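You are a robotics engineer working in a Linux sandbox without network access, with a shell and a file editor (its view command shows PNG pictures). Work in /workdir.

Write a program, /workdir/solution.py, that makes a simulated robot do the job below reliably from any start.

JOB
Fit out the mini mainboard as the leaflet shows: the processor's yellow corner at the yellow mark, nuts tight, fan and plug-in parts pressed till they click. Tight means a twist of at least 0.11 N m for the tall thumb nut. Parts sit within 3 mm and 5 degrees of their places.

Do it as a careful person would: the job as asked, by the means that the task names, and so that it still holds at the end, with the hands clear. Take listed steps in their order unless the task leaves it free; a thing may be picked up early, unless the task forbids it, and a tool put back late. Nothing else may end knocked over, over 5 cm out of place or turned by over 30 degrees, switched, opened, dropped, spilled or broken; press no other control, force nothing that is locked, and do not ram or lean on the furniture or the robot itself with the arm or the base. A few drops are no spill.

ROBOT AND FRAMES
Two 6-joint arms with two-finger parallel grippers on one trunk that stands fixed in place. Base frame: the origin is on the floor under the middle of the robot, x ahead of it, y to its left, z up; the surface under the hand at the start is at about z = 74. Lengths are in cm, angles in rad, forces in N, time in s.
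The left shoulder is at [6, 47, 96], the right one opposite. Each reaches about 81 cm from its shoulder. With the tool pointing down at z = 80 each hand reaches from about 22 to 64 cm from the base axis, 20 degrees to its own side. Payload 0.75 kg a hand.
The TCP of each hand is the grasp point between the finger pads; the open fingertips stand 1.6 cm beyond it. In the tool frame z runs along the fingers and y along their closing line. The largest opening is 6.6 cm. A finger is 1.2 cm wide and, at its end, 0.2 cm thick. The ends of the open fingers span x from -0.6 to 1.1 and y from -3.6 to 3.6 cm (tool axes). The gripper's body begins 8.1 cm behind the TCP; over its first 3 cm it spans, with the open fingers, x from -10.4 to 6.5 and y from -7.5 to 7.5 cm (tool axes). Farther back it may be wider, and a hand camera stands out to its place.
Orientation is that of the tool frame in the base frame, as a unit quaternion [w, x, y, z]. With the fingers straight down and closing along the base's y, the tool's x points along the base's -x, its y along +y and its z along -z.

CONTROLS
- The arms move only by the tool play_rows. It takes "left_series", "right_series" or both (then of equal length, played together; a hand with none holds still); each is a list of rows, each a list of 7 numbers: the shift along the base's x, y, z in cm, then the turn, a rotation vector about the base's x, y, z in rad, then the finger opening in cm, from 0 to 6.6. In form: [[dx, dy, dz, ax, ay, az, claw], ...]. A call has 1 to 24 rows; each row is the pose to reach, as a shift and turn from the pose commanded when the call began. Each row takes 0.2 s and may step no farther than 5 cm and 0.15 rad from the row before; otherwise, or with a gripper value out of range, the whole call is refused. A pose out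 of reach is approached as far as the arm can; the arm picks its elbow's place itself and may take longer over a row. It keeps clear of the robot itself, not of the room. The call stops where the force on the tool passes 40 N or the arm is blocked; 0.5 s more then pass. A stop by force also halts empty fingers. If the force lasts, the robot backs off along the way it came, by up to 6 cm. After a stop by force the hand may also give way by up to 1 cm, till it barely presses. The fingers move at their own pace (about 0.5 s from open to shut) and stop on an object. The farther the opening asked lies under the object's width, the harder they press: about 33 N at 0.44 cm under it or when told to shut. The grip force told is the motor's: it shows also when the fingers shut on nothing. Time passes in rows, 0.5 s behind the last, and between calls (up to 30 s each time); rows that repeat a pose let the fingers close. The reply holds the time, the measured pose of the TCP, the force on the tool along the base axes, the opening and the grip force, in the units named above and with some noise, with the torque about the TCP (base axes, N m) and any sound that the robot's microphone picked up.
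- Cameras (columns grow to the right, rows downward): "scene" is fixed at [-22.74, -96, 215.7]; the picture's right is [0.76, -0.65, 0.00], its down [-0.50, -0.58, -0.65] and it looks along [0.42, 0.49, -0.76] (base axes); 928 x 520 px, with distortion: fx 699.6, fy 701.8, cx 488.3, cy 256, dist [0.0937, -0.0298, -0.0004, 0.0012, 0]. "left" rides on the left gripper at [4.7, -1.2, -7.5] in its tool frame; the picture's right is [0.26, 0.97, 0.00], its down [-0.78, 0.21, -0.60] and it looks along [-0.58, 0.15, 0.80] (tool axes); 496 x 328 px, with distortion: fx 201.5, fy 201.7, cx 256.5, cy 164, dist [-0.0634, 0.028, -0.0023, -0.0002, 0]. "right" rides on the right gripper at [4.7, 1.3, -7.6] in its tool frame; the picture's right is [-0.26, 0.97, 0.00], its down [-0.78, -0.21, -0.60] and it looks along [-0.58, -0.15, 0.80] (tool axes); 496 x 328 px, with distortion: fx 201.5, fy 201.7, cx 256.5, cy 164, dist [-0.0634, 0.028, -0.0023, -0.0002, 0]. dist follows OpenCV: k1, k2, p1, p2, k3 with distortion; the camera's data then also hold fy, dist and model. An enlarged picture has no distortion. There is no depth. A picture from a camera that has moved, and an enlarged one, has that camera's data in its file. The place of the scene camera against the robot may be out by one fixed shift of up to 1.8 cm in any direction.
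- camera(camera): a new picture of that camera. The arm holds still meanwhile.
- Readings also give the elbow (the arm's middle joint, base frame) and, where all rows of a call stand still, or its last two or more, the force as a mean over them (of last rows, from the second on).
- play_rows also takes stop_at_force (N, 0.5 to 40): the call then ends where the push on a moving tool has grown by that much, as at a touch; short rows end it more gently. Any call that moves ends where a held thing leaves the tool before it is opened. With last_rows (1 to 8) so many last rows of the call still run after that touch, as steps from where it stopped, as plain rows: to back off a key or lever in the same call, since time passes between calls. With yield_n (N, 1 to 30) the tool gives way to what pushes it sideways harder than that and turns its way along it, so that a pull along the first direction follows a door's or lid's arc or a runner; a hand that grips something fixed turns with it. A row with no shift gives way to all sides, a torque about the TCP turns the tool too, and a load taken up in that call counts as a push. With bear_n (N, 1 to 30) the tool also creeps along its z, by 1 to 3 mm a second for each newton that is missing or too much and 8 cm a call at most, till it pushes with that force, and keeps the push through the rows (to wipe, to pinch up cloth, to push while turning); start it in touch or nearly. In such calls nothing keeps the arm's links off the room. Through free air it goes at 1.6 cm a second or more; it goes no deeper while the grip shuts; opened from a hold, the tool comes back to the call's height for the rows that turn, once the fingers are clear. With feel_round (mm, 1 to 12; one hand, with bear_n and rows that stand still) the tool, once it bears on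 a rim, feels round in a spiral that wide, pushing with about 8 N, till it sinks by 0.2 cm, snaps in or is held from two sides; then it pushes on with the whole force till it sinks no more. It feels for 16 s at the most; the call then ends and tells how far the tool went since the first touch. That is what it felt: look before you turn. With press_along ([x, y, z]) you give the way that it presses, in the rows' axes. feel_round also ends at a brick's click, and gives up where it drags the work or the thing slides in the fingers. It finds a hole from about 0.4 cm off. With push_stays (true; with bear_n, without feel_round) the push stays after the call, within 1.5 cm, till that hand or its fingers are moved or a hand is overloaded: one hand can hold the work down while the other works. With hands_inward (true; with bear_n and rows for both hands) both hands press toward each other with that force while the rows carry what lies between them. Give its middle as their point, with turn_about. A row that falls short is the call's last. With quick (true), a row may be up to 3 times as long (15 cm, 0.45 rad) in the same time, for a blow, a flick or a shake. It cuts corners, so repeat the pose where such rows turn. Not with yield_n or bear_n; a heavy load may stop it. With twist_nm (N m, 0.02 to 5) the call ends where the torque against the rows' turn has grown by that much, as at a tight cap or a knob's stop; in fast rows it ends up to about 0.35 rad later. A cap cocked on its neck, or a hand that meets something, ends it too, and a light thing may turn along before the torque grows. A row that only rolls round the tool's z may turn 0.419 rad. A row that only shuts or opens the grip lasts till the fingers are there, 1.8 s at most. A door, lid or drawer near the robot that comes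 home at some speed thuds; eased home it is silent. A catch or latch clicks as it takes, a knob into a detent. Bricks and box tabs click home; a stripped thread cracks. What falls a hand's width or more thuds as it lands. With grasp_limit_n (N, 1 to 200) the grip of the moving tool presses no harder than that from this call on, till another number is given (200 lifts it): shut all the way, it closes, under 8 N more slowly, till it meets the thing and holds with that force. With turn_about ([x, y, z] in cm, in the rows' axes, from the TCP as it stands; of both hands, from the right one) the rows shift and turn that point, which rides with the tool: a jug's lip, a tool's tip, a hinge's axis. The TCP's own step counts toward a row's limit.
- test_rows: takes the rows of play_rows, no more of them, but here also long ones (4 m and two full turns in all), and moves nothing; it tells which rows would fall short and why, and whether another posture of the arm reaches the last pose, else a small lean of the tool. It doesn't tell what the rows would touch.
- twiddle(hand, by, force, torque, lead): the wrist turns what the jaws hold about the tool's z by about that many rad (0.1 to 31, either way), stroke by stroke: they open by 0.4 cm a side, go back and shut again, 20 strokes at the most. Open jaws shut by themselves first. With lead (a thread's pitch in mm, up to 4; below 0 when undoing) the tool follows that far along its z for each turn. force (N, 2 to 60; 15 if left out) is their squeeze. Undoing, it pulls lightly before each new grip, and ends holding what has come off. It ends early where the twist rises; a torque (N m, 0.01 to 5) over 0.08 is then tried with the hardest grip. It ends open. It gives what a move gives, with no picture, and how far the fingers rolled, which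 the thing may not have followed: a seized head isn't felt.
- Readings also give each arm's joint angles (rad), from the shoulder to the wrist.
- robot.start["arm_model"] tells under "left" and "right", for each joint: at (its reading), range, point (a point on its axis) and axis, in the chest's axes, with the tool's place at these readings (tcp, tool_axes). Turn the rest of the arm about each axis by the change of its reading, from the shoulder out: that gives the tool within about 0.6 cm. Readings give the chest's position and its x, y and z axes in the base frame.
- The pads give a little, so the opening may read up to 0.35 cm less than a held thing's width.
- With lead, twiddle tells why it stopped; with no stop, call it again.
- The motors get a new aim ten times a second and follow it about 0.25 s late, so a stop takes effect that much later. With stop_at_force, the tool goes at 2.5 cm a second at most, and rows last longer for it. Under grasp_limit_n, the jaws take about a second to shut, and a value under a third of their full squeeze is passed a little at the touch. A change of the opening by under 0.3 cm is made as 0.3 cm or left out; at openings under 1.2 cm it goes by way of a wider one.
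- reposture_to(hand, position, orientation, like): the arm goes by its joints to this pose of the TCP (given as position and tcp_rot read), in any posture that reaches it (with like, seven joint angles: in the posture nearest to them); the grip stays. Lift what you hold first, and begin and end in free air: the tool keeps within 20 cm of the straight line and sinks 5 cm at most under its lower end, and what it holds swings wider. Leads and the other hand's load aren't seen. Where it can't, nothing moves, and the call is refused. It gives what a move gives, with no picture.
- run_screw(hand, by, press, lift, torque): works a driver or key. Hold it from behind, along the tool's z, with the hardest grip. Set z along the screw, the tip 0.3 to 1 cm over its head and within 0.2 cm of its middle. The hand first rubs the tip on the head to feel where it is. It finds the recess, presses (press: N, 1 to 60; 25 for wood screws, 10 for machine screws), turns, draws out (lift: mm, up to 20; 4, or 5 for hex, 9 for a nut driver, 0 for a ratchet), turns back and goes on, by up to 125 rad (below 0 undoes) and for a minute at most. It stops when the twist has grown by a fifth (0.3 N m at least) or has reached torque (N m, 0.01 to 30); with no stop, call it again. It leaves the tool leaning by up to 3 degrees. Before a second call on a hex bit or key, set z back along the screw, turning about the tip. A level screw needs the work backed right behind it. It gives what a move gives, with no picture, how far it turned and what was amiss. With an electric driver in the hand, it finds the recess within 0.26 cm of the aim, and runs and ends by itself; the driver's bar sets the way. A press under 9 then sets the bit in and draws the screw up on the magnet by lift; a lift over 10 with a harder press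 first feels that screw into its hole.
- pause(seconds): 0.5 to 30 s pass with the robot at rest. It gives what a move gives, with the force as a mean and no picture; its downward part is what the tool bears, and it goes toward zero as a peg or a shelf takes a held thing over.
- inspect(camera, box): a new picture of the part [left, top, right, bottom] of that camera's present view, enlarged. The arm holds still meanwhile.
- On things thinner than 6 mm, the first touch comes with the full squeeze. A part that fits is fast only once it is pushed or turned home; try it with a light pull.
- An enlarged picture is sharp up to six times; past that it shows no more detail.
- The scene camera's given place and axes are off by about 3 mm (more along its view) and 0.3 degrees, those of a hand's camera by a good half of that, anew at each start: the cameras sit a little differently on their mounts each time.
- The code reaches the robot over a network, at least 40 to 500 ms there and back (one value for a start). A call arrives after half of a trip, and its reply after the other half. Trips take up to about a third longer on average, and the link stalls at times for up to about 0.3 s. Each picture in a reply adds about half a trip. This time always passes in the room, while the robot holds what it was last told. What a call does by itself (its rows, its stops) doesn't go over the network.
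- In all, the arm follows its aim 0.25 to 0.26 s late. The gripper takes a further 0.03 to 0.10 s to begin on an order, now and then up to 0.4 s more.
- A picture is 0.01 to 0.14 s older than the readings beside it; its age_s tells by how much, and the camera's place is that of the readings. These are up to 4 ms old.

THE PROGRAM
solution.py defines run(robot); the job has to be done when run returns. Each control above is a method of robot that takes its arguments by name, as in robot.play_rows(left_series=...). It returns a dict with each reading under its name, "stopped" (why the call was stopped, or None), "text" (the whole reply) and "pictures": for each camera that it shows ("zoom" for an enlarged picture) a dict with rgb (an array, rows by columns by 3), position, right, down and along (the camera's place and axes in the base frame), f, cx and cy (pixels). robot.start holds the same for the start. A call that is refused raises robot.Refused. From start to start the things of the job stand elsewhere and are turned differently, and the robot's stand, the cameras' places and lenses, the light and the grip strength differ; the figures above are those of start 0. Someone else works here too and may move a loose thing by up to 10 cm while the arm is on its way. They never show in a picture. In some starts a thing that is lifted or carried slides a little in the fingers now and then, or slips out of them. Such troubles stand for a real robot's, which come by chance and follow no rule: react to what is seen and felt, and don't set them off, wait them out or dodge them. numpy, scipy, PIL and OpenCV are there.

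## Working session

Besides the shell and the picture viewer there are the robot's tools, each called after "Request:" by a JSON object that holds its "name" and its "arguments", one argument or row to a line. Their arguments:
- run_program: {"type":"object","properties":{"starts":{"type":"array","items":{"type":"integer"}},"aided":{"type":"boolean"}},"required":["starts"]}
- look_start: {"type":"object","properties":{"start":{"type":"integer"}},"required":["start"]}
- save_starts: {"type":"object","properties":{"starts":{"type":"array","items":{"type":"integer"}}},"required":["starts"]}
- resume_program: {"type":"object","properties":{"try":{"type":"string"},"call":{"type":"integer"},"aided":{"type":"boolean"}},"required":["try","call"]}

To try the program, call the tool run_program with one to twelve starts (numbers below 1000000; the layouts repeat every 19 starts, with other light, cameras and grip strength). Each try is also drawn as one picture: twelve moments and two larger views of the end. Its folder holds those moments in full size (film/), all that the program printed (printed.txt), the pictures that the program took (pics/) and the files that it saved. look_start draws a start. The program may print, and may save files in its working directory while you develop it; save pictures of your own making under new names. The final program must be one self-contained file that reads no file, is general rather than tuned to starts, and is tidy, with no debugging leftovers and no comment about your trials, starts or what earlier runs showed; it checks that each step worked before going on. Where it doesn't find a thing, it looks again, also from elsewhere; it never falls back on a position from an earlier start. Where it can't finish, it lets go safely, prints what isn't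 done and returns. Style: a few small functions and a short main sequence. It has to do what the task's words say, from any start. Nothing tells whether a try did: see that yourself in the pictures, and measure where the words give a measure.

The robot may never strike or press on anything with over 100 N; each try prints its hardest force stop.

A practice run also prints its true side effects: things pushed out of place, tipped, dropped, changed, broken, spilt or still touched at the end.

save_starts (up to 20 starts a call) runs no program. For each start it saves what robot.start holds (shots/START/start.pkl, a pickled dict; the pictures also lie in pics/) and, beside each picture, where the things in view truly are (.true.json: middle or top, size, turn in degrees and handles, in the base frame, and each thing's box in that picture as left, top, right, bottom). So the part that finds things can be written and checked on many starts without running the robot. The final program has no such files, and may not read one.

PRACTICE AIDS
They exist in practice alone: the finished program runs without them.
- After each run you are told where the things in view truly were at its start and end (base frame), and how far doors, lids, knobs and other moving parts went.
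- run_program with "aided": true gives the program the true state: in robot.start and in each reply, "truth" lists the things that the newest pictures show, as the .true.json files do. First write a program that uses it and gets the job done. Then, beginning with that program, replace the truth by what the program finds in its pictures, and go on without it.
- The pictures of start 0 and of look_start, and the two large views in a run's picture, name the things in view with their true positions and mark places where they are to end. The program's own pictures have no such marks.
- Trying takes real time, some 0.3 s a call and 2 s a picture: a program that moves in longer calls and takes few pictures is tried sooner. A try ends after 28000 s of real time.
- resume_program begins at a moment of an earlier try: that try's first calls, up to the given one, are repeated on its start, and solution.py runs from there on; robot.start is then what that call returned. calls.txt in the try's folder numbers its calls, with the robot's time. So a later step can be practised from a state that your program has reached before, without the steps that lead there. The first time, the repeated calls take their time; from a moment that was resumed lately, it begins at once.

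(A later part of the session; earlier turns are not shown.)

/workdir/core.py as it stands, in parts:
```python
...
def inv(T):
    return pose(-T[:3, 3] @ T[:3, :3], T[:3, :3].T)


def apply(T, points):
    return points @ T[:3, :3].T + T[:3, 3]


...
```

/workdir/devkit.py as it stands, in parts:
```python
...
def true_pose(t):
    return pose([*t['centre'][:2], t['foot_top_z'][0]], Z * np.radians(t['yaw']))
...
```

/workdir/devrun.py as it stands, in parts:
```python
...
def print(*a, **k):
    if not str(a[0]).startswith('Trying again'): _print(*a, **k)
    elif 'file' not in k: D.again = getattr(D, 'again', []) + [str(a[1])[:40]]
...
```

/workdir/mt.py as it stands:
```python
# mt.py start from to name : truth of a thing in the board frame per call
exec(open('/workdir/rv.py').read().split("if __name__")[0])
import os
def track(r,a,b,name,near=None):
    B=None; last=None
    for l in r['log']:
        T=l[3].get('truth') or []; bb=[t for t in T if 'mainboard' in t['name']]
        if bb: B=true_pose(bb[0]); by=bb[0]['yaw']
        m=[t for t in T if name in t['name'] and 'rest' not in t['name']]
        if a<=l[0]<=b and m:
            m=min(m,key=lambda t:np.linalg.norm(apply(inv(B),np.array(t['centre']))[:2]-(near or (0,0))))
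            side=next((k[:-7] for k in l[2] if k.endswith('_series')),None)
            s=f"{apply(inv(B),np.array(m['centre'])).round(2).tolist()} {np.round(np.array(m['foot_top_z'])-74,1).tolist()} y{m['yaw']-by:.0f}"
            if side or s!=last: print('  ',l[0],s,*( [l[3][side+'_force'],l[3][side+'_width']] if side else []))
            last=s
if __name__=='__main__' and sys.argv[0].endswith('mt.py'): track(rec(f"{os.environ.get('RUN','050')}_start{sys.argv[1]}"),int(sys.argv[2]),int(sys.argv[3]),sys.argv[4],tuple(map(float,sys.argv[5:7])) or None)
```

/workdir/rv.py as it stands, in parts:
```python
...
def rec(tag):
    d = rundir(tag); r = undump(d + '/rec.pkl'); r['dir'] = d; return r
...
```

Request:
{"name": "run_program", "arguments": {
  "starts": [76,78,81,87,58,64,69,84],
  "aided": true
}}

```text
start 76: the program ran to its end; ended at 617 s after 598 calls; force stops 0; side effects: pc memory1 is still touched; picture: runs/056_start76/film.png
truly, at the start (base frame, cm): green mainboard middle [45.4, -2.4, 76.0], turned -87.0 degrees; processor middle [36.8, 12.5, 75.7], turned -75.0 degrees; low cooler middle [48.9, 21.4, 75.5], turned 1.0 degrees; orange spacer middle [52.4, 13.2, 74.6], turned 4.0 degrees; orange spacer middle [44.5, 14.1, 74.6], turned 160.0 degrees; orange spacer middle [50.1, 31.2, 74.6], turned -96.0 degrees; orange spacer middle [52.1, 34.7, 74.6], turned -126.0 degrees; tall thumb nut middle [58.9, -12.7, 75.0], turned -123.0 degrees; tall thumb nut middle [50.6, -18.8, 75.0], turned -22.0 degrees; tall thumb nut middle [54.3, -30.2, 75.3], turned -173.0 degrees; tall thumb nut middle [70.2, -39.2, 75.0], turned 154.0 degrees; red memory module middle [40.1, -20.3, 76.2], turned -93.0 degrees; red memory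 module middle [39.9, -24.5, 76.2], turned -93.0 degrees; small fan middle [36.5, 24.2, 74.6], turned -43.0 degrees; blue drive middle [39.4, -35.0, 74.6], turned -149.0 degrees; gold heat sink middle [50.4, -35.0, 74.8], turned -109.0 degrees
truly, at the end (base frame, cm): green mainboard middle [42.3, -5.3, 76.0], turned -94.0 degrees; processor middle [36.8, 12.5, 75.7], turned -75.0 degrees; low cooler middle [48.9, 21.4, 75.5], turned 1.0 degrees; orange spacer middle [52.4, 13.2, 74.6], turned 4.0 degrees; orange spacer middle [44.5, 14.1, 74.6], turned 160.0 degrees; orange spacer middle [50.1, 31.2, 74.6], turned -96.0 degrees; orange spacer middle [52.1, 34.7, 74.6], turned -126.0 degrees; tall thumb nut middle [58.9, -12.7, 75.0], turned -123.0 degrees; tall thumb nut middle [50.6, -18.8, 75.0], turned -22.0 degrees; tall thumb nut middle [54.3, -30.2, 75.3], turned -173.0 degrees; tall thumb nut middle [70.2, -39.2, 75.0], turned 154.0 degrees; red memory module middle [43.3, -8.6, 76.5], turned -92.0 degrees; red memory module middle [42.8, -10.3, 77.2], turned -93.0 degrees; small fan middle [36.5, 24.2, 74.6], turned -43.0 degrees; blue drive middle [39.4, -35.0, 74.6], turned -149.0 degrees; gold heat sink middle [50.4, -35.0, 74.8], turned -109.0 degrees
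ne 1864, in _call_hook
    if _time.time() - D.t0 > MINUTES * 60: raise TimeoutError('dev budget')
                                           ^^^^^^^^^^^^^^^^^^^^^^^^^^^^^^^^
TimeoutError: dev budget

setbacks ['the right arm was stopped: stopped in ro'] gave up [] calls 598 min 13

start 78: the program ran to its end; ended at 599 s after 361 calls; force stops 0; side effects: none; picture: runs/056_start78/film.png
truly, at the start (base frame, cm): green mainboard middle [52.6, 6.1, 76.0], turned -93.0 degrees; processor middle [43.0, 26.4, 75.7], turned -65.0 degrees; low cooler middle [53.2, 22.3, 75.5], turned -86.0 degrees; orange spacer middle [44.6, 32.4, 74.6], turned 67.0 degrees; orange spacer middle [66.5, 36.1, 74.6], turned 152.0 degrees; orange spacer middle [42.8, 41.9, 74.6], turned 2.0 degrees; orange spacer middle [40.1, 5.7, 74.6], turned -154.0 degrees; tall thumb nut middle [59.2, -7.9, 75.3], turned 165.0 degrees; tall thumb nut middle [61.2, -12.1, 76.4], turned -90.0 degrees; tall thumb nut middle [55.4, -16.9, 75.0], turned 53.0 degrees; tall thumb nut middle [57.0, -32.7, 75.0], turned 44.0 degrees; red memory module middle [47.7, -6.9, 76.2], turned -90.0 degrees; red memory module middle [47.7, -11.1, 76.2], turned -90.0 degrees; small fan middle [51.9, 34.0, 74.6], turned 107.0 degrees; blue drive middle [46.3, -23.6, 74.6], turned -2.0 degrees; gold heat sink middle [43.8, 19.8, 74.8], turned 152.0 degrees
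truly, at the end (base frame, cm): green mainboard middle [52.6, 6.1, 76.0], turned -93.0 degrees; processor middle [43.0, 26.4, 75.7], turned -65.0 degrees; low cooler middle [53.2, 22.3, 75.5], turned -86.0 degrees; orange spacer middle [44.6, 32.4, 74.6], turned 67.0 degrees; orange spacer middle [66.5, 36.1, 74.6], turned 152.0 degrees; orange spacer middle [42.8, 41.9, 74.6], turned 2.0 degrees; orange spacer middle [40.1, 5.7, 74.6], turned -154.0 degrees; tall thumb nut middle [59.2, -7.9, 75.3], turned 165.0 degrees; tall thumb nut middle [61.2, -12.1, 76.4], turned -90.0 degrees; tall thumb nut middle [55.4, -16.9, 75.0], turned 53.0 degrees; tall thumb nut middle [57.0, -32.7, 75.0], turned 44.0 degrees; red memory module middle [48.2, -8.2, 75.1], turned 90.0 degrees; red memory module middle [49.0, -9.4, 75.7], turned -87.0 degrees; small fan middle [51.9, 34.0, 74.6], turned 107.0 degrees; blue drive middle [46.3, -23.6, 74.6], turned -2.0 degrees; gold heat sink middle [43.8, 19.8, 74.8], turned 152.0 degrees
The board is fitted out.
setbacks ["the memory didn't get to its place over ", "the memory isn't where it was seen", 'no way was found to take the memory', 'no way was found to take the memory'] gave up ['memory', 'memory'] calls 361 min 10

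start 81: the program ran to its end; ended at 690 s after 509 calls; force stops 0; side effects: pc memory1 is still touched; picture: runs/056_start81/film.png
truly, at the start (base frame, cm): green mainboard middle [48.6, -1.4, 76.0], turned -90.0 degrees; processor middle [35.6, 12.4, 75.7], turned -78.0 degrees; low cooler middle [51.6, 15.7, 75.5], turned -86.0 degrees; orange spacer middle [43.4, 18.7, 74.6], turned -144.0 degrees; orange spacer middle [47.7, 29.0, 74.6], turned -48.0 degrees; orange spacer middle [36.9, 23.3, 74.6], turned 134.0 degrees; orange spacer middle [56.8, 32.1, 74.6], turned 65.0 degrees; tall thumb nut middle [56.2, -17.3, 76.4], turned -90.0 degrees; tall thumb nut middle [52.2, -21.2, 75.0], turned 25.0 degrees; tall thumb nut middle [51.6, -26.6, 74.9], turned 146.0 degrees; tall thumb nut middle [52.5, -32.1, 75.0], turned 122.0 degrees; red memory module middle [41.6, -19.4, 76.2], turned -79.0 degrees; red memory module middle [42.4, -23.6, 76.2], turned -79.0 degrees; small fan middle [48.2, 35.8, 74.6], turned 42.0 degrees; blue drive middle [38.9, -39.3, 74.6], turned -115.0 degrees; gold heat sink middle [65.3, -30.6, 74.8], turned 19.0 degrees
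truly, at the end (base frame, cm): green mainboard middle [46.4, -3.2, 76.0], turned -94.0 degrees; processor middle [35.6, 12.4, 75.7], turned -78.0 degrees; low cooler middle [51.6, 15.7, 75.5], turned -86.0 degrees; orange spacer middle [43.4, 18.7, 74.6], turned -144.0 degrees; orange spacer middle [47.7, 29.0, 74.6], turned -48.0 degrees; orange spacer middle [36.9, 23.3, 74.6], turned 134.0 degrees; orange spacer middle [56.8, 32.1, 74.6], turned 65.0 degrees; tall thumb nut middle [56.2, -17.3, 76.4], turned -90.0 degrees; tall thumb nut middle [52.2, -21.2, 75.0], turned 25.0 degrees; tall thumb nut middle [51.6, -26.6, 74.9], turned 146.0 degrees; tall thumb nut middle [52.5, -32.1, 75.0], turned 122.0 degrees; red memory module middle [41.6, -19.5, 76.2], turned -80.0 degrees; red memory module middle [46.7, -8.2, 79.3], turned -95.0 degrees; small fan middle [48.2, 35.8, 74.6], turned 42.0 degrees; blue drive middle [38.9, -39.3, 74.6], turned -115.0 degrees; gold heat sink middle [65.3, -30.6, 74.8], turned 19.0 degrees
ne 1864, in _call_hook
    if _time.time() - D.t0 > MINUTES * 60: raise TimeoutError('dev budget')
                                           ^^^^^^^^^^^^^^^^^^^^^^^^^^^^^^^^
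TimeoutError: dev budget

setbacks ["the memory didn't get to its place over "] gave up [] calls 509 min 13

start 87: the program ran to its end; ended at 573 s after 584 calls; force stops 0; side effects: pc memory1 is still touched; picture: runs/056_start87/film.png
truly, at the start (base frame, cm): green mainboard middle [43.3, -4.1, 76.0], turned -88.0 degrees; processor middle [30.3, 13.4, 75.7], turned -78.0 degrees; low cooler middle [45.7, 16.1, 75.5], turned -108.0 degrees; orange spacer middle [27.4, 1.3, 74.6], turned -24.0 degrees; orange spacer middle [37.7, 15.6, 74.6], turned 75.0 degrees; orange spacer middle [48.7, 31.3, 74.6], turned -68.0 degrees; orange spacer middle [57.7, 23.4, 74.6], turned 157.0 degrees; tall thumb nut middle [51.2, -17.3, 76.4], turned -90.0 degrees; tall thumb nut middle [50.3, -23.2, 75.8], turned 83.0 degrees; tall thumb nut middle [56.0, -31.5, 75.0], turned -29.0 degrees; tall thumb nut middle [45.8, -33.0, 75.0], turned -158.0 degrees; red memory module middle [38.0, -18.8, 76.2], turned -101.0 degrees; red memory module middle [37.2, -22.9, 76.2], turned -101.0 degrees; small fan middle [34.3, 36.8, 74.6], turned -151.0 degrees; blue drive middle [39.3, -35.0, 74.6], turned -112.0 degrees; gold heat sink middle [63.3, -29.2, 74.8], turned 141.0 degrees
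truly, at the end (base frame, cm): green mainboard middle [42.1, -5.1, 76.0], turned -91.0 degrees; processor middle [30.3, 13.4, 75.7], turned -78.0 degrees; low cooler middle [45.7, 16.1, 75.5], turned -108.0 degrees; orange spacer middle [37.7, 15.6, 74.6], turned 75.0 degrees; orange spacer middle [57.7, 23.4, 74.6], turned 157.0 degrees; tall thumb nut middle [51.2, -17.3, 76.4], turned -90.0 degrees; tall thumb nut middle [50.3, -23.2, 75.8], turned 83.0 degrees; tall thumb nut middle [56.0, -31.5, 75.0], turned -29.0 degrees; tall thumb nut middle [45.8, -33.0, 75.0], turned -158.0 degrees; red memory module middle [38.0, -18.7, 76.2], turned -101.0 degrees; red memory module middle [42.4, -10.2, 78.7], turned -92.0 degrees; small fan middle [34.3, 36.8, 74.6], turned -151.0 degrees; blue drive middle [39.3, -35.0, 74.6], turned -112.0 degrees; gold heat sink middle [63.3, -29.2, 74.8], turned 141.0 degrees; purple radio module middle [64.2, -37.3, 74.7], turned 95.0 degrees; memory rest middle [37.6, -20.8, 74.6], turned -101.0 degrees
ne 1864, in _call_hook
    if _time.time() - D.t0 > MINUTES * 60: raise TimeoutError('dev budget')
                                           ^^^^^^^^^^^^^^^^^^^^^^^^^^^^^^^^
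TimeoutError: dev budget

setbacks [] gave up [] calls 584 min 13

start 58: the program ran to its end; ended at 602 s after 525 calls; force stops 0; side effects: pc memory0 is still touched; picture: runs/056_start58/film.png
truly, at the start (base frame, cm): green mainboard middle [42.7, 7.2, 76.0], turned 1.0 degrees; processor middle [42.9, 22.3, 75.7], turned -107.0 degrees; low cooler middle [48.1, 32.6, 75.5], turned 84.0 degrees; orange spacer middle [30.2, 26.0, 74.6], turned 93.0 degrees; orange spacer middle [60.4, 39.0, 74.6], turned -14.0 degrees; orange spacer middle [30.0, 33.5, 74.6], turned -79.0 degrees; orange spacer middle [29.4, 21.7, 74.6], turned 93.0 degrees; tall thumb nut middle [46.4, -8.4, 75.0], turned 53.0 degrees; tall thumb nut middle [50.0, -16.4, 75.8], turned -71.0 degrees; tall thumb nut middle [57.6, -20.0, 75.0], turned 8.0 degrees; tall thumb nut middle [62.9, -26.3, 75.0], turned 103.0 degrees; red memory module middle [35.7, -5.9, 76.2], turned -101.0 degrees; red memory module middle [34.9, -10.0, 76.2], turned -101.0 degrees; small fan middle [36.1, 32.1, 74.6], turned -101.0 degrees; blue drive middle [42.3, -20.2, 74.6], turned -128.0 degrees; gold heat sink middle [32.9, -21.8, 74.8], turned -123.0 degrees
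truly, at the end (base frame, cm): green mainboard middle [40.7, 9.8, 76.1], turned 12.0 degrees; processor middle [42.9, 22.4, 75.7], turned -105.0 degrees; low cooler middle [48.1, 32.6, 75.5], turned 84.0 degrees; orange spacer middle [30.2, 26.0, 74.6], turned 93.0 degrees; orange spacer middle [60.4, 39.0, 74.6], turned -14.0 degrees; orange spacer middle [30.0, 33.5, 74.6], turned -79.0 degrees; orange spacer middle [29.4, 21.7, 74.6], turned 93.0 degrees; tall thumb nut middle [46.4, -8.4, 75.0], turned 53.0 degrees; tall thumb nut middle [50.0, -16.4, 75.8], turned -71.0 degrees; tall thumb nut middle [57.6, -20.0, 75.0], turned 8.0 degrees; tall thumb nut middle [62.9, -26.3, 75.0], turned 103.0 degrees; red memory module middle [45.5, 11.7, 78.9], turned 14.0 degrees; red memory module middle [34.9, -9.9, 76.2], turned -100.0 degrees; small fan middle [36.1, 32.1, 74.6], turned -101.0 degrees; blue drive middle [42.3, -20.2, 74.6], turned -128.0 degrees; gold heat sink middle [32.9, -21.8, 74.8], turned -123.0 degrees
ne 1864, in _call_hook
    if _time.time() - D.t0 > MINUTES * 60: raise TimeoutError('dev budget')
                                           ^^^^^^^^^^^^^^^^^^^^^^^^^^^^^^^^
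TimeoutError: dev budget

setbacks ["the board isn't where it was"] gave up [] calls 525 min 13

start 64: the program ran to its end; ended at 687 s after 495 calls; force stops 0; side effects: pc memory0 is still touched; picture: runs/056_start64/film.png
truly, at the start (base frame, cm): green mainboard middle [34.7, 5.3, 76.0], turned 0.0 degrees; processor middle [33.5, 20.9, 75.7], turned -104.0 degrees; low cooler middle [44.1, 21.6, 75.5], turned -74.0 degrees; orange spacer middle [50.9, 11.7, 74.6], turned 175.0 degrees; orange spacer middle [28.1, 33.0, 74.6], turned 13.0 degrees; orange spacer middle [48.4, 40.4, 74.6], turned 50.0 degrees; orange spacer middle [36.5, 32.9, 74.6], turned 144.0 degrees; tall thumb nut middle [51.4, -1.6, 75.0], turned -172.0 degrees; tall thumb nut middle [47.4, -6.5, 75.0], turned -80.0 degrees; tall thumb nut middle [62.9, -19.3, 75.0], turned -134.0 degrees; tall thumb nut middle [68.7, -19.3, 75.0], turned 82.0 degrees; red memory module middle [36.0, -9.4, 76.2], turned -85.0 degrees; red memory module middle [36.4, -13.6, 76.2], turned -85.0 degrees; small fan middle [49.9, 48.1, 74.6], turned -72.0 degrees; blue drive middle [65.1, -29.6, 74.6], turned -37.0 degrees; gold heat sink middle [52.2, -29.8, 74.8], turned 160.0 degrees
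truly, at the end (base frame, cm): green mainboard middle [32.8, 2.2, 76.1], turned -12.0 degrees; processor middle [33.5, 20.9, 75.7], turned -104.0 degrees; low cooler middle [44.1, 21.6, 75.5], turned -74.0 degrees; orange spacer middle [50.9, 11.7, 74.6], turned 175.0 degrees; orange spacer middle [28.1, 33.0, 74.6], turned 13.0 degrees; orange spacer middle [48.4, 40.4, 74.6], turned 50.0 degrees; orange spacer middle [36.5, 32.9, 74.6], turned 144.0 degrees; tall thumb nut middle [51.4, -1.6, 75.0], turned -172.0 degrees; tall thumb nut middle [47.4, -6.5, 75.0], turned -80.0 degrees; tall thumb nut middle [62.9, -19.3, 75.0], turned -134.0 degrees; red memory module middle [40.2, 0.8, 79.4], turned -12.0 degrees; red memory module middle [36.8, -13.8, 76.6], turned -86.0 degrees; small fan middle [49.9, 48.1, 74.6], turned -72.0 degrees; blue drive middle [65.1, -29.6, 74.6], turned -37.0 degrees; purple radio module middle [37.7, -26.6, 74.7], turned 37.0 degrees; memory rest middle [36.2, -11.8, 74.6], turned -85.0 degrees
ne 1864, in _call_hook
    if _time.time() - D.t0 > MINUTES * 60: raise TimeoutError('dev budget')
                                           ^^^^^^^^^^^^^^^^^^^^^^^^^^^^^^^^
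TimeoutError: dev budget

setbacks ["the board isn't where it was", "the memory didn't get to its place over "] gave up ['memory'] calls 495 min 13

start 69: the program ran to its end; ended at 571 s after 605 calls; force stops 0; side effects: pc memory1 is still touched; picture: runs/056_start69/film.png
truly, at the start (base frame, cm): green mainboard middle [44.7, -11.4, 76.0], turned -89.0 degrees; processor middle [42.3, 4.2, 75.7], turned -67.0 degrees; low cooler middle [60.7, 20.1, 75.5], turned -145.0 degrees; orange spacer middle [48.9, 6.6, 74.6], turned 31.0 degrees; orange spacer middle [46.7, 29.6, 74.6], turned 133.0 degrees; orange spacer middle [43.5, 19.2, 74.6], turned -32.0 degrees; orange spacer middle [50.7, 19.1, 74.6], turned 108.0 degrees; tall thumb nut middle [54.9, -27.8, 75.8], turned 36.0 degrees; tall thumb nut middle [56.2, -32.1, 76.4], turned -90.0 degrees; tall thumb nut middle [48.6, -35.1, 75.0], turned 161.0 degrees; tall thumb nut middle [42.8, -44.8, 75.0], turned -77.0 degrees; red memory module middle [43.2, -27.9, 76.2], turned -93.0 degrees; red memory module middle [43.0, -32.1, 76.2], turned -93.0 degrees; small fan middle [44.3, 12.5, 74.6], turned -127.0 degrees; blue drive middle [66.3, -41.6, 74.6], turned -10.0 degrees; gold heat sink middle [42.4, -37.8, 74.8], turned 135.0 degrees
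truly, at the end (base frame, cm): green mainboard middle [43.0, -12.4, 76.0], turned -95.0 degrees; processor middle [42.3, 4.2, 75.7], turned -67.0 degrees; low cooler middle [60.7, 20.1, 75.5], turned -145.0 degrees; orange spacer middle [48.9, 6.6, 74.6], turned 31.0 degrees; orange spacer middle [46.7, 29.6, 74.6], turned 133.0 degrees; orange spacer middle [43.5, 19.2, 74.6], turned -32.0 degrees; orange spacer middle [50.7, 19.1, 74.6], turned 108.0 degrees; tall thumb nut middle [54.9, -27.8, 75.8], turned 36.0 degrees; tall thumb nut middle [56.2, -32.1, 76.4], turned -90.0 degrees; tall thumb nut middle [42.8, -44.8, 75.0], turned -77.0 degrees; red memory module middle [43.2, -28.0, 76.2], turned -93.0 degrees; red memory module middle [43.0, -17.5, 78.6], turned -94.0 degrees; small fan middle [44.3, 12.5, 74.6], turned -127.0 degrees; blue drive middle [66.3, -41.6, 74.6], turned -10.0 degrees; gold heat sink middle [42.4, -37.8, 74.8], turned 135.0 degrees; purple radio module middle [34.5, -23.9, 74.7], turned -156.0 degrees
ne 1864, in _call_hook
    if _time.time() - D.t0 > MINUTES * 60: raise TimeoutError('dev budget')
                                           ^^^^^^^^^^^^^^^^^^^^^^^^^^^^^^^^
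TimeoutError: dev budget

setbacks ['the right arm was stopped: stopped in ro'] gave up [] calls 605 min 13

start 84: the program ran to its end; ended at 605 s after 601 calls; force stops 0; side effects: pc memory1 is still touched; picture: runs/056_start84/film.png
truly, at the start (base frame, cm): green mainboard middle [46.0, 1.0, 76.0], turned -90.0 degrees; processor middle [36.3, 15.3, 75.7], turned -81.0 degrees; low cooler middle [39.1, 39.2, 75.5], turned 22.0 degrees; orange spacer middle [33.4, 1.2, 74.6], turned -109.0 degrees; orange spacer middle [52.7, 15.9, 74.6], turned 119.0 degrees; orange spacer middle [49.3, 16.3, 74.6], turned -116.0 degrees; orange spacer middle [64.3, 32.6, 74.6], turned -122.0 degrees; tall thumb nut middle [52.5, -16.3, 75.0], turned -114.0 degrees; tall thumb nut middle [54.9, -26.8, 75.8], turned -20.0 degrees; tall thumb nut middle [41.4, -23.5, 75.0], turned 141.0 degrees; tall thumb nut middle [63.1, -36.1, 75.0], turned -178.0 degrees; red memory module middle [42.7, -11.9, 76.2], turned -90.0 degrees; red memory module middle [42.7, -16.1, 76.2], turned -90.0 degrees; small fan middle [39.6, 24.8, 74.6], turned 80.0 degrees; blue drive middle [69.6, -25.2, 74.6], turned -123.0 degrees; gold heat sink middle [36.2, -20.8, 74.8], turned 23.0 degrees
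truly, at the end (base frame, cm): green mainboard middle [42.7, -1.6, 76.1], turned -99.0 degrees; processor middle [36.3, 15.3, 75.7], turned -81.0 degrees; low cooler middle [39.1, 39.2, 75.5], turned 22.0 degrees; orange spacer middle [32.9, 1.3, 74.6], turned -107.0 degrees; orange spacer middle [52.7, 15.9, 74.6], turned 119.0 degrees; orange spacer middle [49.3, 16.3, 74.6], turned -116.0 degrees; orange spacer middle [64.3, 32.6, 74.6], turned -122.0 degrees; tall thumb nut middle [54.9, -26.8, 75.8], turned -20.0 degrees; tall thumb nut middle [41.4, -23.5, 75.0], turned 141.0 degrees; tall thumb nut middle [63.1, -36.1, 75.0], turned -178.0 degrees; red memory module middle [42.5, -12.2, 76.2], turned -92.0 degrees; red memory module middle [42.7, -6.7, 79.0], turned -99.0 degrees; small fan middle [39.6, 24.8, 74.6], turned 80.0 degrees; blue drive middle [69.6, -25.2, 74.6], turned -123.0 degrees; gold heat sink middle [36.2, -20.8, 74.8], turned 23.0 degrees; purple radio module middle [33.9, -28.3, 74.7], turned 25.0 degrees
ne 1864, in _call_hook
    if _time.time() - D.t0 > MINUTES * 60: raise TimeoutError('dev budget')
                                           ^^^^^^^^^^^^^^^^^^^^^^^^^^^^^^^^
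TimeoutError: dev budget

setbacks [] gave up [] calls 601 min 13
```

```bash
cd /workdir; for s in 76 81 87 58 64 69 84 78; do echo "== $s"; grep -h "EXP" runs/056_start$s/log.txt | sed -E 's/^\[([0-9]+) [0-9]+s\] +EXP/\1/; s/0\././g; s/  +/ /g' | head -9; done | cut -c1-230
```

```text
== 76
157 h.0 o.05 n2 f5 H1 R2 W1.05 | pk.01 1.5/5.6/t3 1.5/5.7/t4 1.5/5.6/t3 hard 19.1 dz-.53 CLICK 1.5/4.8/t1 | x.04 y-.04 z-.03 toe-.05 r.7 | open 1.5/4.8/t1 dz.00 1.5/4.8/t1 s.79 x.03 y-.03 z-.04 toe-.07 r.7
179 h.17 o.2 n0 f2 H0 R8 W1.48 | pk.18 2.0/5.7/t2 2.0/5.7/t2 2.0/5.4/t1 | x.23 y.01 z.51 toe.46 r1.2 aside
205 h.0 o.05 n0 f2 H1 R2 W1.48 | pk.12 1.6/5.7/t3 1.5/5.7/t4 1.5/5.7/t4 hard 18.5 dz-.54 CLICK 1.5/4.8/t0 | x.01 y-.04 z-.03 toe-.06 r.4 | open 1.5/4.8/t0 dz.00 1.5/4.8/t0 s.76 x.03 y-.04 z-.03 toe-.05 r.2
236 h.17 o.05 n2 f5 H1 R2 W1.48 | pk-.04 1.9/5.5/t2 2.0/5.4/t1 2.0/5.3/t1 hard 28.1 dz-.04 2.0/5.3/t1 | x.31 y1.28 z.46 toe.44 r.9 aside
264 h.0 o.2 n0 f2 H1 R8 W1.05 | pk.04 1.7/5.7/t3 1.7/5.8/t4 1.6/5.7/t4 hard 2.4 dz-.65 CLICK 1.5/4.8/t1 | x-.00 y-.04 z-.04 toe-.08 r.7 | open 1.5/4.8/t1 dz-.39 1.5/4.8/t1 s.85 x.00 y-.04 z-.03 toe-.07 r.6
285 h.0 o.05 n0 f2 H0 R2 W1.48 | pk.66 1.3/5.5/t13 missed
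400 h.17 o.2 n2 f5 H1 R2 W1.05 | pk-.02 1.5/5.6/t3 1.7/5.8/t4 1.7/5.6/t3 hard 12.3 dz-.51 CLICK 1.5/4.9/t0 | x-.00 y-.03 z-.04 toe-.06 r.8 | open 1.5/4.8/t1 dz.00 1.5/4.8/t1 s.80 x.01 y-.03 z-.04 toe-.06 r.4
418 h.0 o.2 n2 f2 H0 R8 W1.05 | pk.27 2.4/5.8/t1 missed
428 h.0 o.2 n0 f2 H1 R8 W1.48 | pk.29 1.8/6.0/t4 missed
== 81
159 h.0 o.05 n2 f5 H1 R2 W1.05 | pk.02 1.5/5.6/t3 1.6/5.6/t3 1.6/5.6/t3 hard 2.1 dz-.50 CLICK 1.5/4.8/t0 | x.04 y-.07 z-.01 toe-.05 r.4 | open 1.5/4.8/t0 dz.00 1.5/4.8/t0 s.67 x.05 y-.08 z-.02 toe-.08 r.3
182 h.0 o.2 n2 f2 H0 R8 W1.48 | pk.62 2.4/5.9/t1 missed
198 h.0 o.05 n0 f5 H1 R2 W1.05 | pk.33 2.0/5.9/t3 missed
227 h.0 o.2 n2 f2 H1 R2 W1.48 | pk.17 1.8/5.8/t3 1.6/5.7/t4 1.6/5.7/t3 hard 19.5 dz-.57 CLICK 1.5/4.8/t0 | x.03 y-.05 z-.02 toe-.05 r-.1 | open 1.5/4.8/t0 dz-.23 1.5/4.8/t0 s.79 x.02 y-.05 z-.03 toe-.07 r-.1
250 h.0 o.05 n2 f5 H1 R2 W1.48 | pk.14 2.1/6.1/t3 2.0/5.8/t3 2.0/5.4/t1 hard 26.2 dz-.03 2.0/5.3/t1 | x.27 y1.11 z.49 toe.54 r1.2 aside
275 h.0 o.05 n2 f2 H0 R8 W1.48 | pk.16 1.7/5.8/t3 1.5/5.7/t4 1.5/5.6/t3 | x.05 y-.04 z.40 toe.02 r.3 | open 1.5/5.6/t3 dz-.00 1.5/5.6/t3 s.66 x.05 y-.05 z.39 toe.00 r.2
299 h.17 o.2 n2 f5 H0 R2 W1.05 | pk.09 1.6/5.7/t3 1.8/6.0/t4 1.8/5.4/t1 | x.06 y-.05 z.44 toe.26 r.4 | open 1.8/5.4/t1 dz-.00 1.8/5.4/t1 s.61 x.06 y-.05 z.44 toe.25 r.1
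324 h.17 o.2 n0 f2 H0 R8 W1.05 | pk.15 1.7/5.7/t3 1.6/5.9/t4 1.6/5.8/t4 | x.06 y-.05 z.55 toe.06 r.6 | open 1.8/6.1/t6 dz.03 1.8/6.1/t6 s.67 x.05 y-.03 z.74 toe.20 r3.3
353 h.17 o.2 n2 f5 H0 R2 W1.48 | pk.05 1.6/5.7/t4 1.9/6.0/t4 1.9/5.4/t2 | x.08 y-.01 z.49 toe.40 r.1 | open 2.1/5.7/t10 dz.02 2.1/5.7/t10 s.71 x.07 y.02 z.70 toe.58 r-9.0
== 87
162 h.17 o.05 n0 f2 H1 R2 W1.48 | pk.20 1.6/5.6/t3 1.6/5.7/t4 1.5/5.7/t4 hard 19.6 dz-.56 CLICK 1.5/4.8/t1 | x.02 y-.01 z-.03 toe-.04 r.7 | open 1.5/4.8/t1 dz-.01 1.5/4.8/t1 s.84 x.03 y-.03 z-.04 toe-.09 r.7
185 h.0 o.05 n2 f5 H0 R2 W1.48 | pk.19 2.2/5.9/t2 2.0/5.5/t2 1.8/5.6/t3 | x.19 y1.40 z.44 toe.63 r.6 aside
209 h.0 o.2 n2 f2 H0 R8 W1.48 | pk.23 1.7/5.8/t4 1.7/5.8/t4 1.7/5.7/t3 | x.06 y.04 z.47 toe.15 r.6 | open 1.8/6.0/t7 dz-.65 1.8/6.0/t7 s.59 x.07 y.05 z.71 toe.35 r5.7
235 h.17 o.2 n0 f2 H1 R8 W1.48 | pk.13 1.4/5.6/t5 1.3/5.5/t5 1.3/5.2/t4 hard 28.7 dz-.26 1.3/4.7/t3 | x-.27 y.09 z.14 toe.16 r.4 aside
262 h.17 o.05 n2 f2 H1 R2 W1.48 | pk.16 1.4/5.6/t5 1.3/5.4/t4 1.3/4.7/t2 hard 27.3 dz-.00 1.3/4.7/t2 | x-.28 y.14 z.16 toe.22 r.6 aside
278 h.17 o.05 n2 f5 H0 R2 W1.48 | pk.19 1.3/5.6/t5 1.3/5.5/t4 1.4/4.7/t2 | x-.27 y.15 z.16 toe.21 r1.1 aside
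295 h.0 o.2 n2 f5 H0 R8 W1.48 | pk.20 1.4/5.6/t4 1.3/5.1/t3 1.4/4.7/t1 | x-.15 y.16 z.15 toe.22 r.5 aside
306 h.0 o.2 n2 f2 H1 R8 W1.48 | pk.79 1.9/5.5/t3 missed
329 h.0 o.05 n2 f2 H0 R2 W1.05 | pk.15 1.3/5.4/t4 1.4/5.2/t2 1.4/4.7/t0 | x-.11 y.13 z.15 toe.19 r1.1 | open 1.3/4.7/t4 dz.02 1.3/4.7/t4 s.62 x-.23 y.21 z-.01 toe.04 r-7.9
== 58
174 h.17 o.2 n2 f2 H1 R2 W1.05 | pk.01 1.5/5.7/t4 1.7/5.9/t4 1.6/5.7/t3 hard 2.6 dz-.54 CLICK 1.5/4.8/t1 | x-.03 y.02 z-.07 toe-.03 r.0 | open 1.5/4.8/t1 dz-.01 1.5/4.8/t1 s.78 x-.02 y.02 z-.06 toe-.02 r-.4
199 h.0 o.05 n0 f2 H1 R2 W1.48 | pk-.03 1.9/6.0/t4 1.8/5.9/t4 1.7/5.8/t4 hard 24.2 dz-.37 1.7/5.5/t3 | x.20 y-.02 z.34 toe.17 r-1.5 aside
223 h.17 o.2 n0 f5 H0 R2 W1.48 | pk-.01 1.5/5.7/t4 1.6/5.8/t4 1.6/5.8/t4 | x.02 y.01 z.48 toe.08 r-.4 | open 1.7/6.1/t10 dz-.01 1.7/6.1/t10 s.76 x-.00 y.02 z.73 toe.27 r-8.7
250 h.0 o.2 n2 f5 H1 R2 W1.05 | pk.10 1.5/5.6/t8 1.5/5.7/t8 1.5/5.6/t8 hard 19.9 dz-.46 CLICK 1.4/4.8/t8 | x-.11 y.32 z.18 toe.37 r.3 aside
277 h.0 o.05 n0 f5 H1 R2 W1.05 | pk-.00 1.5/5.8/t7 1.6/5.8/t7 1.5/5.8/t8 hard 2.2 dz-.57 CLICK 1.4/4.8/t8 | x-.03 y.22 z.13 toe.23 r.2 | open 1.5/4.8/t7 dz-.01 1.5/4.8/t7 s.46 x-.08 y.18 z.10 toe.17 r3.3
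286 h.17 o.2 n0 f2 H1 R2 W1.05 | pk.30 2.2/6.0/t3 missed
309 h.17 o.05 n0 f5 H0 R8 W1.48 | pk.25 1.9/5.8/t4 1.8/5.9/t4 1.8/5.8/t4 | x.12 y-.05 z.54 toe.16 r.3 | open 1.8/6.0/t9 dz-.59 1.8/6.0/t9 s.73 x.13 y-.05 z.65 toe.20 r5.4
330 h.0 o.05 n0 f2 H0 R2 W1.05 | pk.17 2.0/5.8/t3 1.9/5.8/t3 1.9/5.8/t3 | x.19 y-.28 z.42 toe-.04 r.1 aside
353 h.0 o.2 n0 f2 H1 R2 W1.05 | pk.20 2.0/5.9/t3 1.9/5.8/t3 1.9/5.8/t3 hard 13.6 dz-.68 CLICK 1.5/4.8/t2 | x.17 y-.23 z-.28 toe-.34 r-.2 aside
== 64
155 h.0 o.05 n0 f5 H1 R2 W1.05 | pk.06 1.6/5.7/t4 1.7/5.8/t4 1.6/5.8/t4 hard 21.8 dz-.68 CLICK 1.5/4.8/t1 | x.03 y.02 z-.05 toe-.01 r.9 | open 1.5/4.8/t1 dz.19 1.5/4.8/t1 s.73 x.02 y.02 z-.05 toe-.01 r1.1
174 h.0 o.05 n0 f2 H1 R8 W1.48 | pk.49 2.3/5.8/t1 missed
193 h.0 o.2 n0 f5 H1 R8 W1.48 | pk-.02 1.5/5.6/t3 1.5/5.6/t3 1.5/5.6/t3 hard 22.8 dz-.04 1.5/5.6/t3 | x-.04 y-.50 z.35 toe-.01 r-1.0 aside
219 h.0 o.05 n0 f2 H1 R8 W1.05 | pk.05 1.6/5.8/t4 1.5/5.6/t3 1.5/5.6/t3 hard 24.9 dz-.03 1.5/5.6/t3 | x-.02 y-.38 z.36 toe-.01 r-.5 aside
247 h.0 o.2 n0 f5 H1 R2 W1.48 | pk.21 1.7/5.9/t4 1.7/5.7/t3 1.7/5.7/t3 hard 2.6 dz-.59 CLICK 1.5/4.8/t0 | x-.00 y.01 z-.06 toe-.01 r-.6 | open 1.5/4.8/t1 dz.02 1.5/4.8/t1 s.68 x-.02 y.02 z-.05 toe.00 r-.4
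303 h.17 o.05 n2 f5 H1 R2 W1.48 | pk-.03 1.5/5.6/t3 1.6/5.7/t3 1.6/5.6/t3 hard 23.0 dz-.47 CLICK 1.5/4.8/t0 | x.01 y.04 z-.06 toe.01 r.5 | open 1.5/4.8/t1 dz-.06 1.5/4.8/t1 s.64 x.01 y.03 z-.05 toe.01 r.4
320 h.0 o.05 n2 f2 H0 R8 W1.05 | pk.30 2.3/6.0/t2 missed
344 h.0 o.2 n0 f2 H1 R8 W1.05 | pk.16 1.7/5.8/t3 1.8/5.5/t2 1.8/5.5/t2 hard 18.7 dz-.55 CLICK 1.5/4.8/t0 | x.04 y.01 z-.07 toe-.02 r.2 | open 1.5/4.8/t0 dz-.00 1.5/4.8/t0 s.57 x.04 y.01 z-.07 toe-.02 r.0
360 h.0 o.2 n2 f2 H0 R2 W1.48 | pk.43 2.5/6.1/t2 missed
== 69
154 h.0 o.2 n0 f2 H0 R8 W1.48 | pk.04 1.6/5.7/t3 1.6/5.8/t4 1.6/5.8/t4 | x.04 y.01 z.51 toe.05 r.1 | open 1.6/6.2/t10 dz.00 1.6/6.2/t10 s.62 x.05 y.05 z.71 toe.18 r7.8
182 h.17 o.05 n0 f2 H0 R8 W1.48 | pk.16 1.5/5.7/t9 1.6/5.9/t9 1.5/5.9/t9 | x.06 y-.08 z.66 toe.23 r-.1 | open 1.5/6.2/t17 dz.00 1.5/6.2/t17 s.61 x.02 y-.07 z.83 toe.23 r-9.7
298 h.17 o.05 n0 f2 H0 R2 W1.48 | pk.22 1.9/5.8/t2 1.8/5.7/t2 1.8/5.6/t2 | x-.04 y-.03 z.50 toe.21 r.3 | open 2.0/5.8/t13 dz.00 2.0/5.8/t13 s.87 x-.04 y-.02 z.73 toe.46 r-12.3
333 h.0 o.2 n2 f2 H0 R2 W1.48 | pk.07 1.4/5.6/t13 1.5/5.8/t13 1.5/5.6/t13 | x.04 y.08 z.44 toe.27 r.1 | open 1.5/5.5/t15 dz-.01 1.5/5.5/t15 s.67 x.05 y.01 z.37 toe.00 r14.9
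362 h.0 o.05 n0 f5 H1 R8 W1.05 | pk.13 1.6/5.7/t4 1.7/5.8/t4 1.7/5.7/t4 hard 17.8 dz-.64 CLICK 1.5/4.8/t2 | x-.06 y-.01 z-.04 toe-.05 r-.3 | open 1.5/4.8/t2 dz.00 1.5/4.8/t2 s.88 x-.03 y-.01 z-.05 toe-.06 r-1.6
384 h.0 o.05 n0 f2 H0 R8 W1.48 | pk.14 2.2/6.3/t4 2.0/6.1/t4 2.0/6.1/t4 | x.08 y.09 z.76 toe.32 r.9 | open 2.0/5.9/t9 dz.00 2.0/5.9/t9 s.60 x.10 y.04 z.66 toe.39 r7.9
393 h.17 o.2 n0 f5 H1 R2 W1.05 | pk.29 2.0/5.9/t6 missed
400 h.17 o.2 n2 f2 H0 R8 W1.48 | pk.34 2.0/6.1/t6 missed
424 h.17 o.05 n0 f5 H1 R2 W1.48 | pk.22 1.9/6.1/t6 1.8/5.9/t5 1.8/5.9/t5 hard 16.8 dz-.77 CLICK 1.5/4.8/t4 | x-.24 y.05 z-.10 toe-.18 r1.2 | open 1.5/4.8/t3 dz.00 1.5/4.8/t3 s.62 x-.20 y.03 z-.08 toe-.14 r.8
== 84
160 h.17 o.2 n0 f2 H1 R2 W1.48 | pk-.02 1.5/5.6/t4 1.6/5.7/t3 1.6/5.7/t3 hard 15.9 dz-.63 CLICK 1.5/4.8/t0 | x.03 y-.05 z-.02 toe-.04 r.5 | open 1.5/4.8/t0 dz.01 1.5/4.8/t0 s.66 x.02 y-.05 z-.02 toe-.05 r.4
178 h.0 o.2 n0 f2 H0 R8 W1.05 | pk.46 2.0/6.0/t3 missed
206 h.17 o.05 n2 f5 H0 R2 W1.05 | pk.03 1.5/5.7/t4 1.7/5.7/t3 1.7/5.4/t2 | x.11 y-.01 z.45 toe.31 r.0 | open 1.7/5.4/t2 dz-.03 1.7/5.4/t2 s.57 x.11 y-.01 z.44 toe.30 r.1
215 h.17 o.2 n0 f5 H0 R2 W1.48 | pk.32 1.8/5.9/t4 missed
243 h.0 o.05 n2 f2 H0 R8 W1.48 | pk.07 1.5/5.7/t4 1.6/5.7/t4 1.6/5.5/t3 | x.10 y.02 z.43 toe.17 r-.7 | open 1.6/5.5/t3 dz-.61 1.6/5.5/t3 s.52 x.08 y.01 z.41 toe.13 r-.4
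263 h.17 o.2 n2 f2 H0 R2 W1.05 | pk.46 2.0/5.8/t2 missed
290 h.0 o.2 n0 f5 H1 R2 W1.05 | pk.14 1.5/5.7/t4 1.6/5.6/t3 1.6/5.6/t3 hard 14.7 dz-.55 CLICK 1.5/4.8/t0 | x.07 y-.02 z.04 toe.08 r.5 | open 1.5/4.8/t1 dz.00 1.5/4.8/t1 s.69 x.08 y-.03 z.03 toe.07 r.2
307 h.0 o.2 n0 f2 H1 R8 W1.48 | pk.27 2.0/6.1/t4 missed
332 h.0 o.05 n2 f5 H1 R2 W1.48 | pk.18 1.6/5.8/t4 1.6/5.7/t4 1.6/5.5/t3 hard 13.4 dz-.50 CLICK 1.5/4.8/t1 | x.04 y-.02 z-.01 toe.02 r1.2 | open 1.5/4.8/t2 dz.00 1.5/4.8/t2 s.65 x.04 y-.04 z-.01 toe-.02 r1.2
== 78
192 h.17 o.05 n0 f5 H1 R8 W1.05 | pk-.05 1.5/5.6/t3 1.9/5.7/t2 1.9/5.5/t1 hard 27.0 dz-.26 1.9/5.2/t0 | x-.04 y-.06 z.48 toe.37 r-.5 | open 2.2/5.6/t2 dz-.22 2.2/5.6/t2 s.66 x-.03 y-.05 z.64 toe.54 r3.4
209 h.0 o.05 n0 f2 H0 R8 W1.48 | pk.28 1.9/6.0/t5 missed
233 h.17 o.05 n0 f2 H1 R8 W1.48 | pk.14 1.8/5.9/t4 2.0/6.0/t4 1.7/5.8/t4 hard 2.5 dz-.69 1.3/5.0/t3 | x.35 y-.46 z-.13 toe-.33 r-.6 aside
247 h.17 o.2 n2 f5 H0 R8 W1.48 | pk.36 2.0/6.1/t4 missed
254 h.17 o.05 n0 f2 H0 R2 W1.05 | pk.45 2.0/6.0/t3 missed
```

```bash
cd /workdir
export RUN=055; for s in 76 81; do python3 - <<EOF
import sys; sys.argv=['x']
exec(open('/workdir/mt.py').read().split("if __name__=='__main__' and")[0])
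r=rec('055_start$s'); B=None; last=None
for l in r['log']:
    T=l[3].get('truth') or []; bb=[t for t in T if 'mainboard' in t['name']]
    if bb: B=true_pose(bb[0]); by=bb[0]['yaw']
    m=[t for t in T if 'heat sink' in t['name']]
    if m and B is not None:
        m=m[0]; c=apply(inv(B),np.array(m['centre'])); s=(round(c[2],1), round((m['yaw']-by)/4)*4, m['tilt']//3*3)
        if s!=last and abs(c[0]-2.6)<2 and abs(c[1]+6.2)<2 and c[2]<3: print($s,l[0],c.round(1),m['foot_top_z'],m['yaw']-by,m['tilt'])
        last=s
EOF
done; grep -n "======" runs/055_start76/log.txt | cut -c1-60
```

```text
76 187 [ 2.5 -6.2  2.5] [75.6, 77.3] 0.0 0
76 208 [ 2.6 -6.2  2.4] [75.5, 77.2] 0.0 1
76 2036 [ 2.5 -6.2  2.6] [75.5, 77.7] 3.0 9
76 2050 [ 2.5 -6.2  2.7] [75.6, 77.7] 4.0 8
76 2056 [ 2.5 -6.2  2.7] [75.7, 77.6] 4.0 5
76 2057 [ 2.5 -6.2  2.6] [75.8, 77.5] 8.0 0
76 2058 [ 2.5 -6.2  2.6] [75.8, 77.5] 11.0 0
76 2061 [ 2.5 -6.2  2.6] [75.8, 77.5] 18.0 0
76 2062 [ 2.5 -6.2  2.6] [75.8, 77.5] 22.0 0
76 2066 [ 2.5 -6.2  2.6] [75.8, 77.5] 28.0 0
81 179 [ 2.6 -6.3  2.8] [75.9, 77.6] 180.0 0
81 181 [ 2.8 -6.3  2.9] [76.1, 77.8] 180.0 0
81 184 [ 2.6 -6.3  2.9] [76.1, 77.8] 180.0 0
81 188 [ 2.6 -6.3  2.9] [76.0, 77.8] 180.0 0
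81 189 [ 2.6 -6.1  2.5] [75.6, 77.3] 180.0 0
81 218 [ 2.6 -6.2  2.4] [75.5, 77.2] 180.0 1
81 1719 [ 2.5 -6.2  2.6] [75.6, 77.7] 183.0 10
81 1721 [ 2.5 -6.2  2.7] [75.6, 77.7] 183.0 10
81 1723 [ 2.5 -6.2  2.6] [75.6, 77.7] 183.0 10
81 1728 [ 2.5 -6.3  2.6] [75.6, 77.7] 184.0 6
81 1733 [ 2.5 -6.2  2.6] [75.6, 77.6] 184.0 5
81 1744 [ 2.6 -6.3  2.5] [75.7, 77.4] 182.0 0
81 1745 [ 2.6 -6.3  2.6] [75.7, 77.4] 182.0 1
81 1749 [ 2.6 -6.3  2.5] [75.7, 77.4] 182.0 0
81 1753 [ 2.6 -6.3  2.5] [75.6, 77.3] 181.0 0
81 1792 [ 2.5 -6.2  2.5] [75.6, 77.5] 181.0 3
81 1797 [ 2.6 -6.3  2.5] [75.6, 77.3] 181.0 0
81 1810 [ 2.5 -6.2  2.5] [75.6, 77.5] 181.0 3
81 1811 [ 2.5 -6.2  2.5] [75.6, 77.5] 182.0 4
81 1812 [ 2.5 -6.2  2.6] [75.6, 77.5] 182.0 5
81 1814 [ 2.5 -6.2  2.6] [75.6, 77.6] 183.0 6
81 1819 [ 2.6 -6.2  2.5] [75.6, 77.3] 181.0 0
81 1828 [ 2.5 -6.2  2.5] [75.6, 77.5] 181.0 4
81 1829 [ 2.5 -6.2  2.6] [75.6, 77.5] 182.0 4
81 1831 [ 2.5 -6.2  2.6] [75.6, 77.6] 183.0 6
81 1842 [ 2.6 -6.2  2.5] [75.6, 77.3] 181.0 0
81 1869 [ 2.5 -6.2  2.5] [75.6, 77.5] 181.0 3
81 1870 [ 2.5 -6.2  2.6] [75.5, 77.6] 183.0 6
81 1878 [ 2.6 -6.2  2.5] [75.6, 77.3] 181.0 0
81 1887 [ 2.5 -6.2  2.5] [75.6, 77.4] 181.0 3
81 1889 [ 2.6 -6.2  2.5] [75.6, 77.5] 182.0 4
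81 1890 [ 2.6 -6.2  2.6] [75.6, 77.5] 183.0 5
81 1896 [ 2.6 -6.2  2.5] [75.6, 77.3] 181.0 0
81 1908 [ 2.6 -6.2  2.5] [75.6, 77.5] 182.0 3
81 1909 [ 2.5 -6.2  2.5] [75.6, 77.5] 181.0 3
81 1914 [ 2.6 -6.2  2.5] [75.6, 77.3] 181.0 0
1:[0 0s] ====== prepare cpu 1 04:47:57
32:[58 84s] ====== fit_part processor cpu 30 04:50:55
133:[163 209s] ====== fit_part heat sink cpu 86 04:57:25
220:[215 273s] ====== fit_part drive cpu 98 04:59:01
308:[281 363s] ====== fit_part radio cpu 114 05:01:24
412:[357 467s] ====== fit_part spacer cpu 126 05:03:52
494:[414 549s] ====== fit_part spacer cpu 138 05:05:31
542:[461 614s] ====== fit_part spacer cpu 143 05:06:48
590:[502 667s] ====== fit_part spacer cpu 150 05:07:56
638:[539 714s] ====== fit_part cooler cpu 156 05:09:03
699:[589 797s] ====== fit_part nut cpu 176 05:10:53
909:[851 1199s] ====== fit_part nut cpu 226 05:21:54
1080:[1076 1552s] ====== fit_part nut cpu 245 05:29:52
1272:[1252 1870s] ====== fit_part nut cpu 266 05:37:22
1439:[1435 2176s] ====== fit_part fan cpu 285 05:44:28
1514:[1499 2257s] ====== fit_part memory cpu 292 05:46:07
1967:[2084 2945s] ====== fit_part memory cpu 339 06:11:35
2048:[2125 3012s] ====== g cpu 348 06:12:31
```

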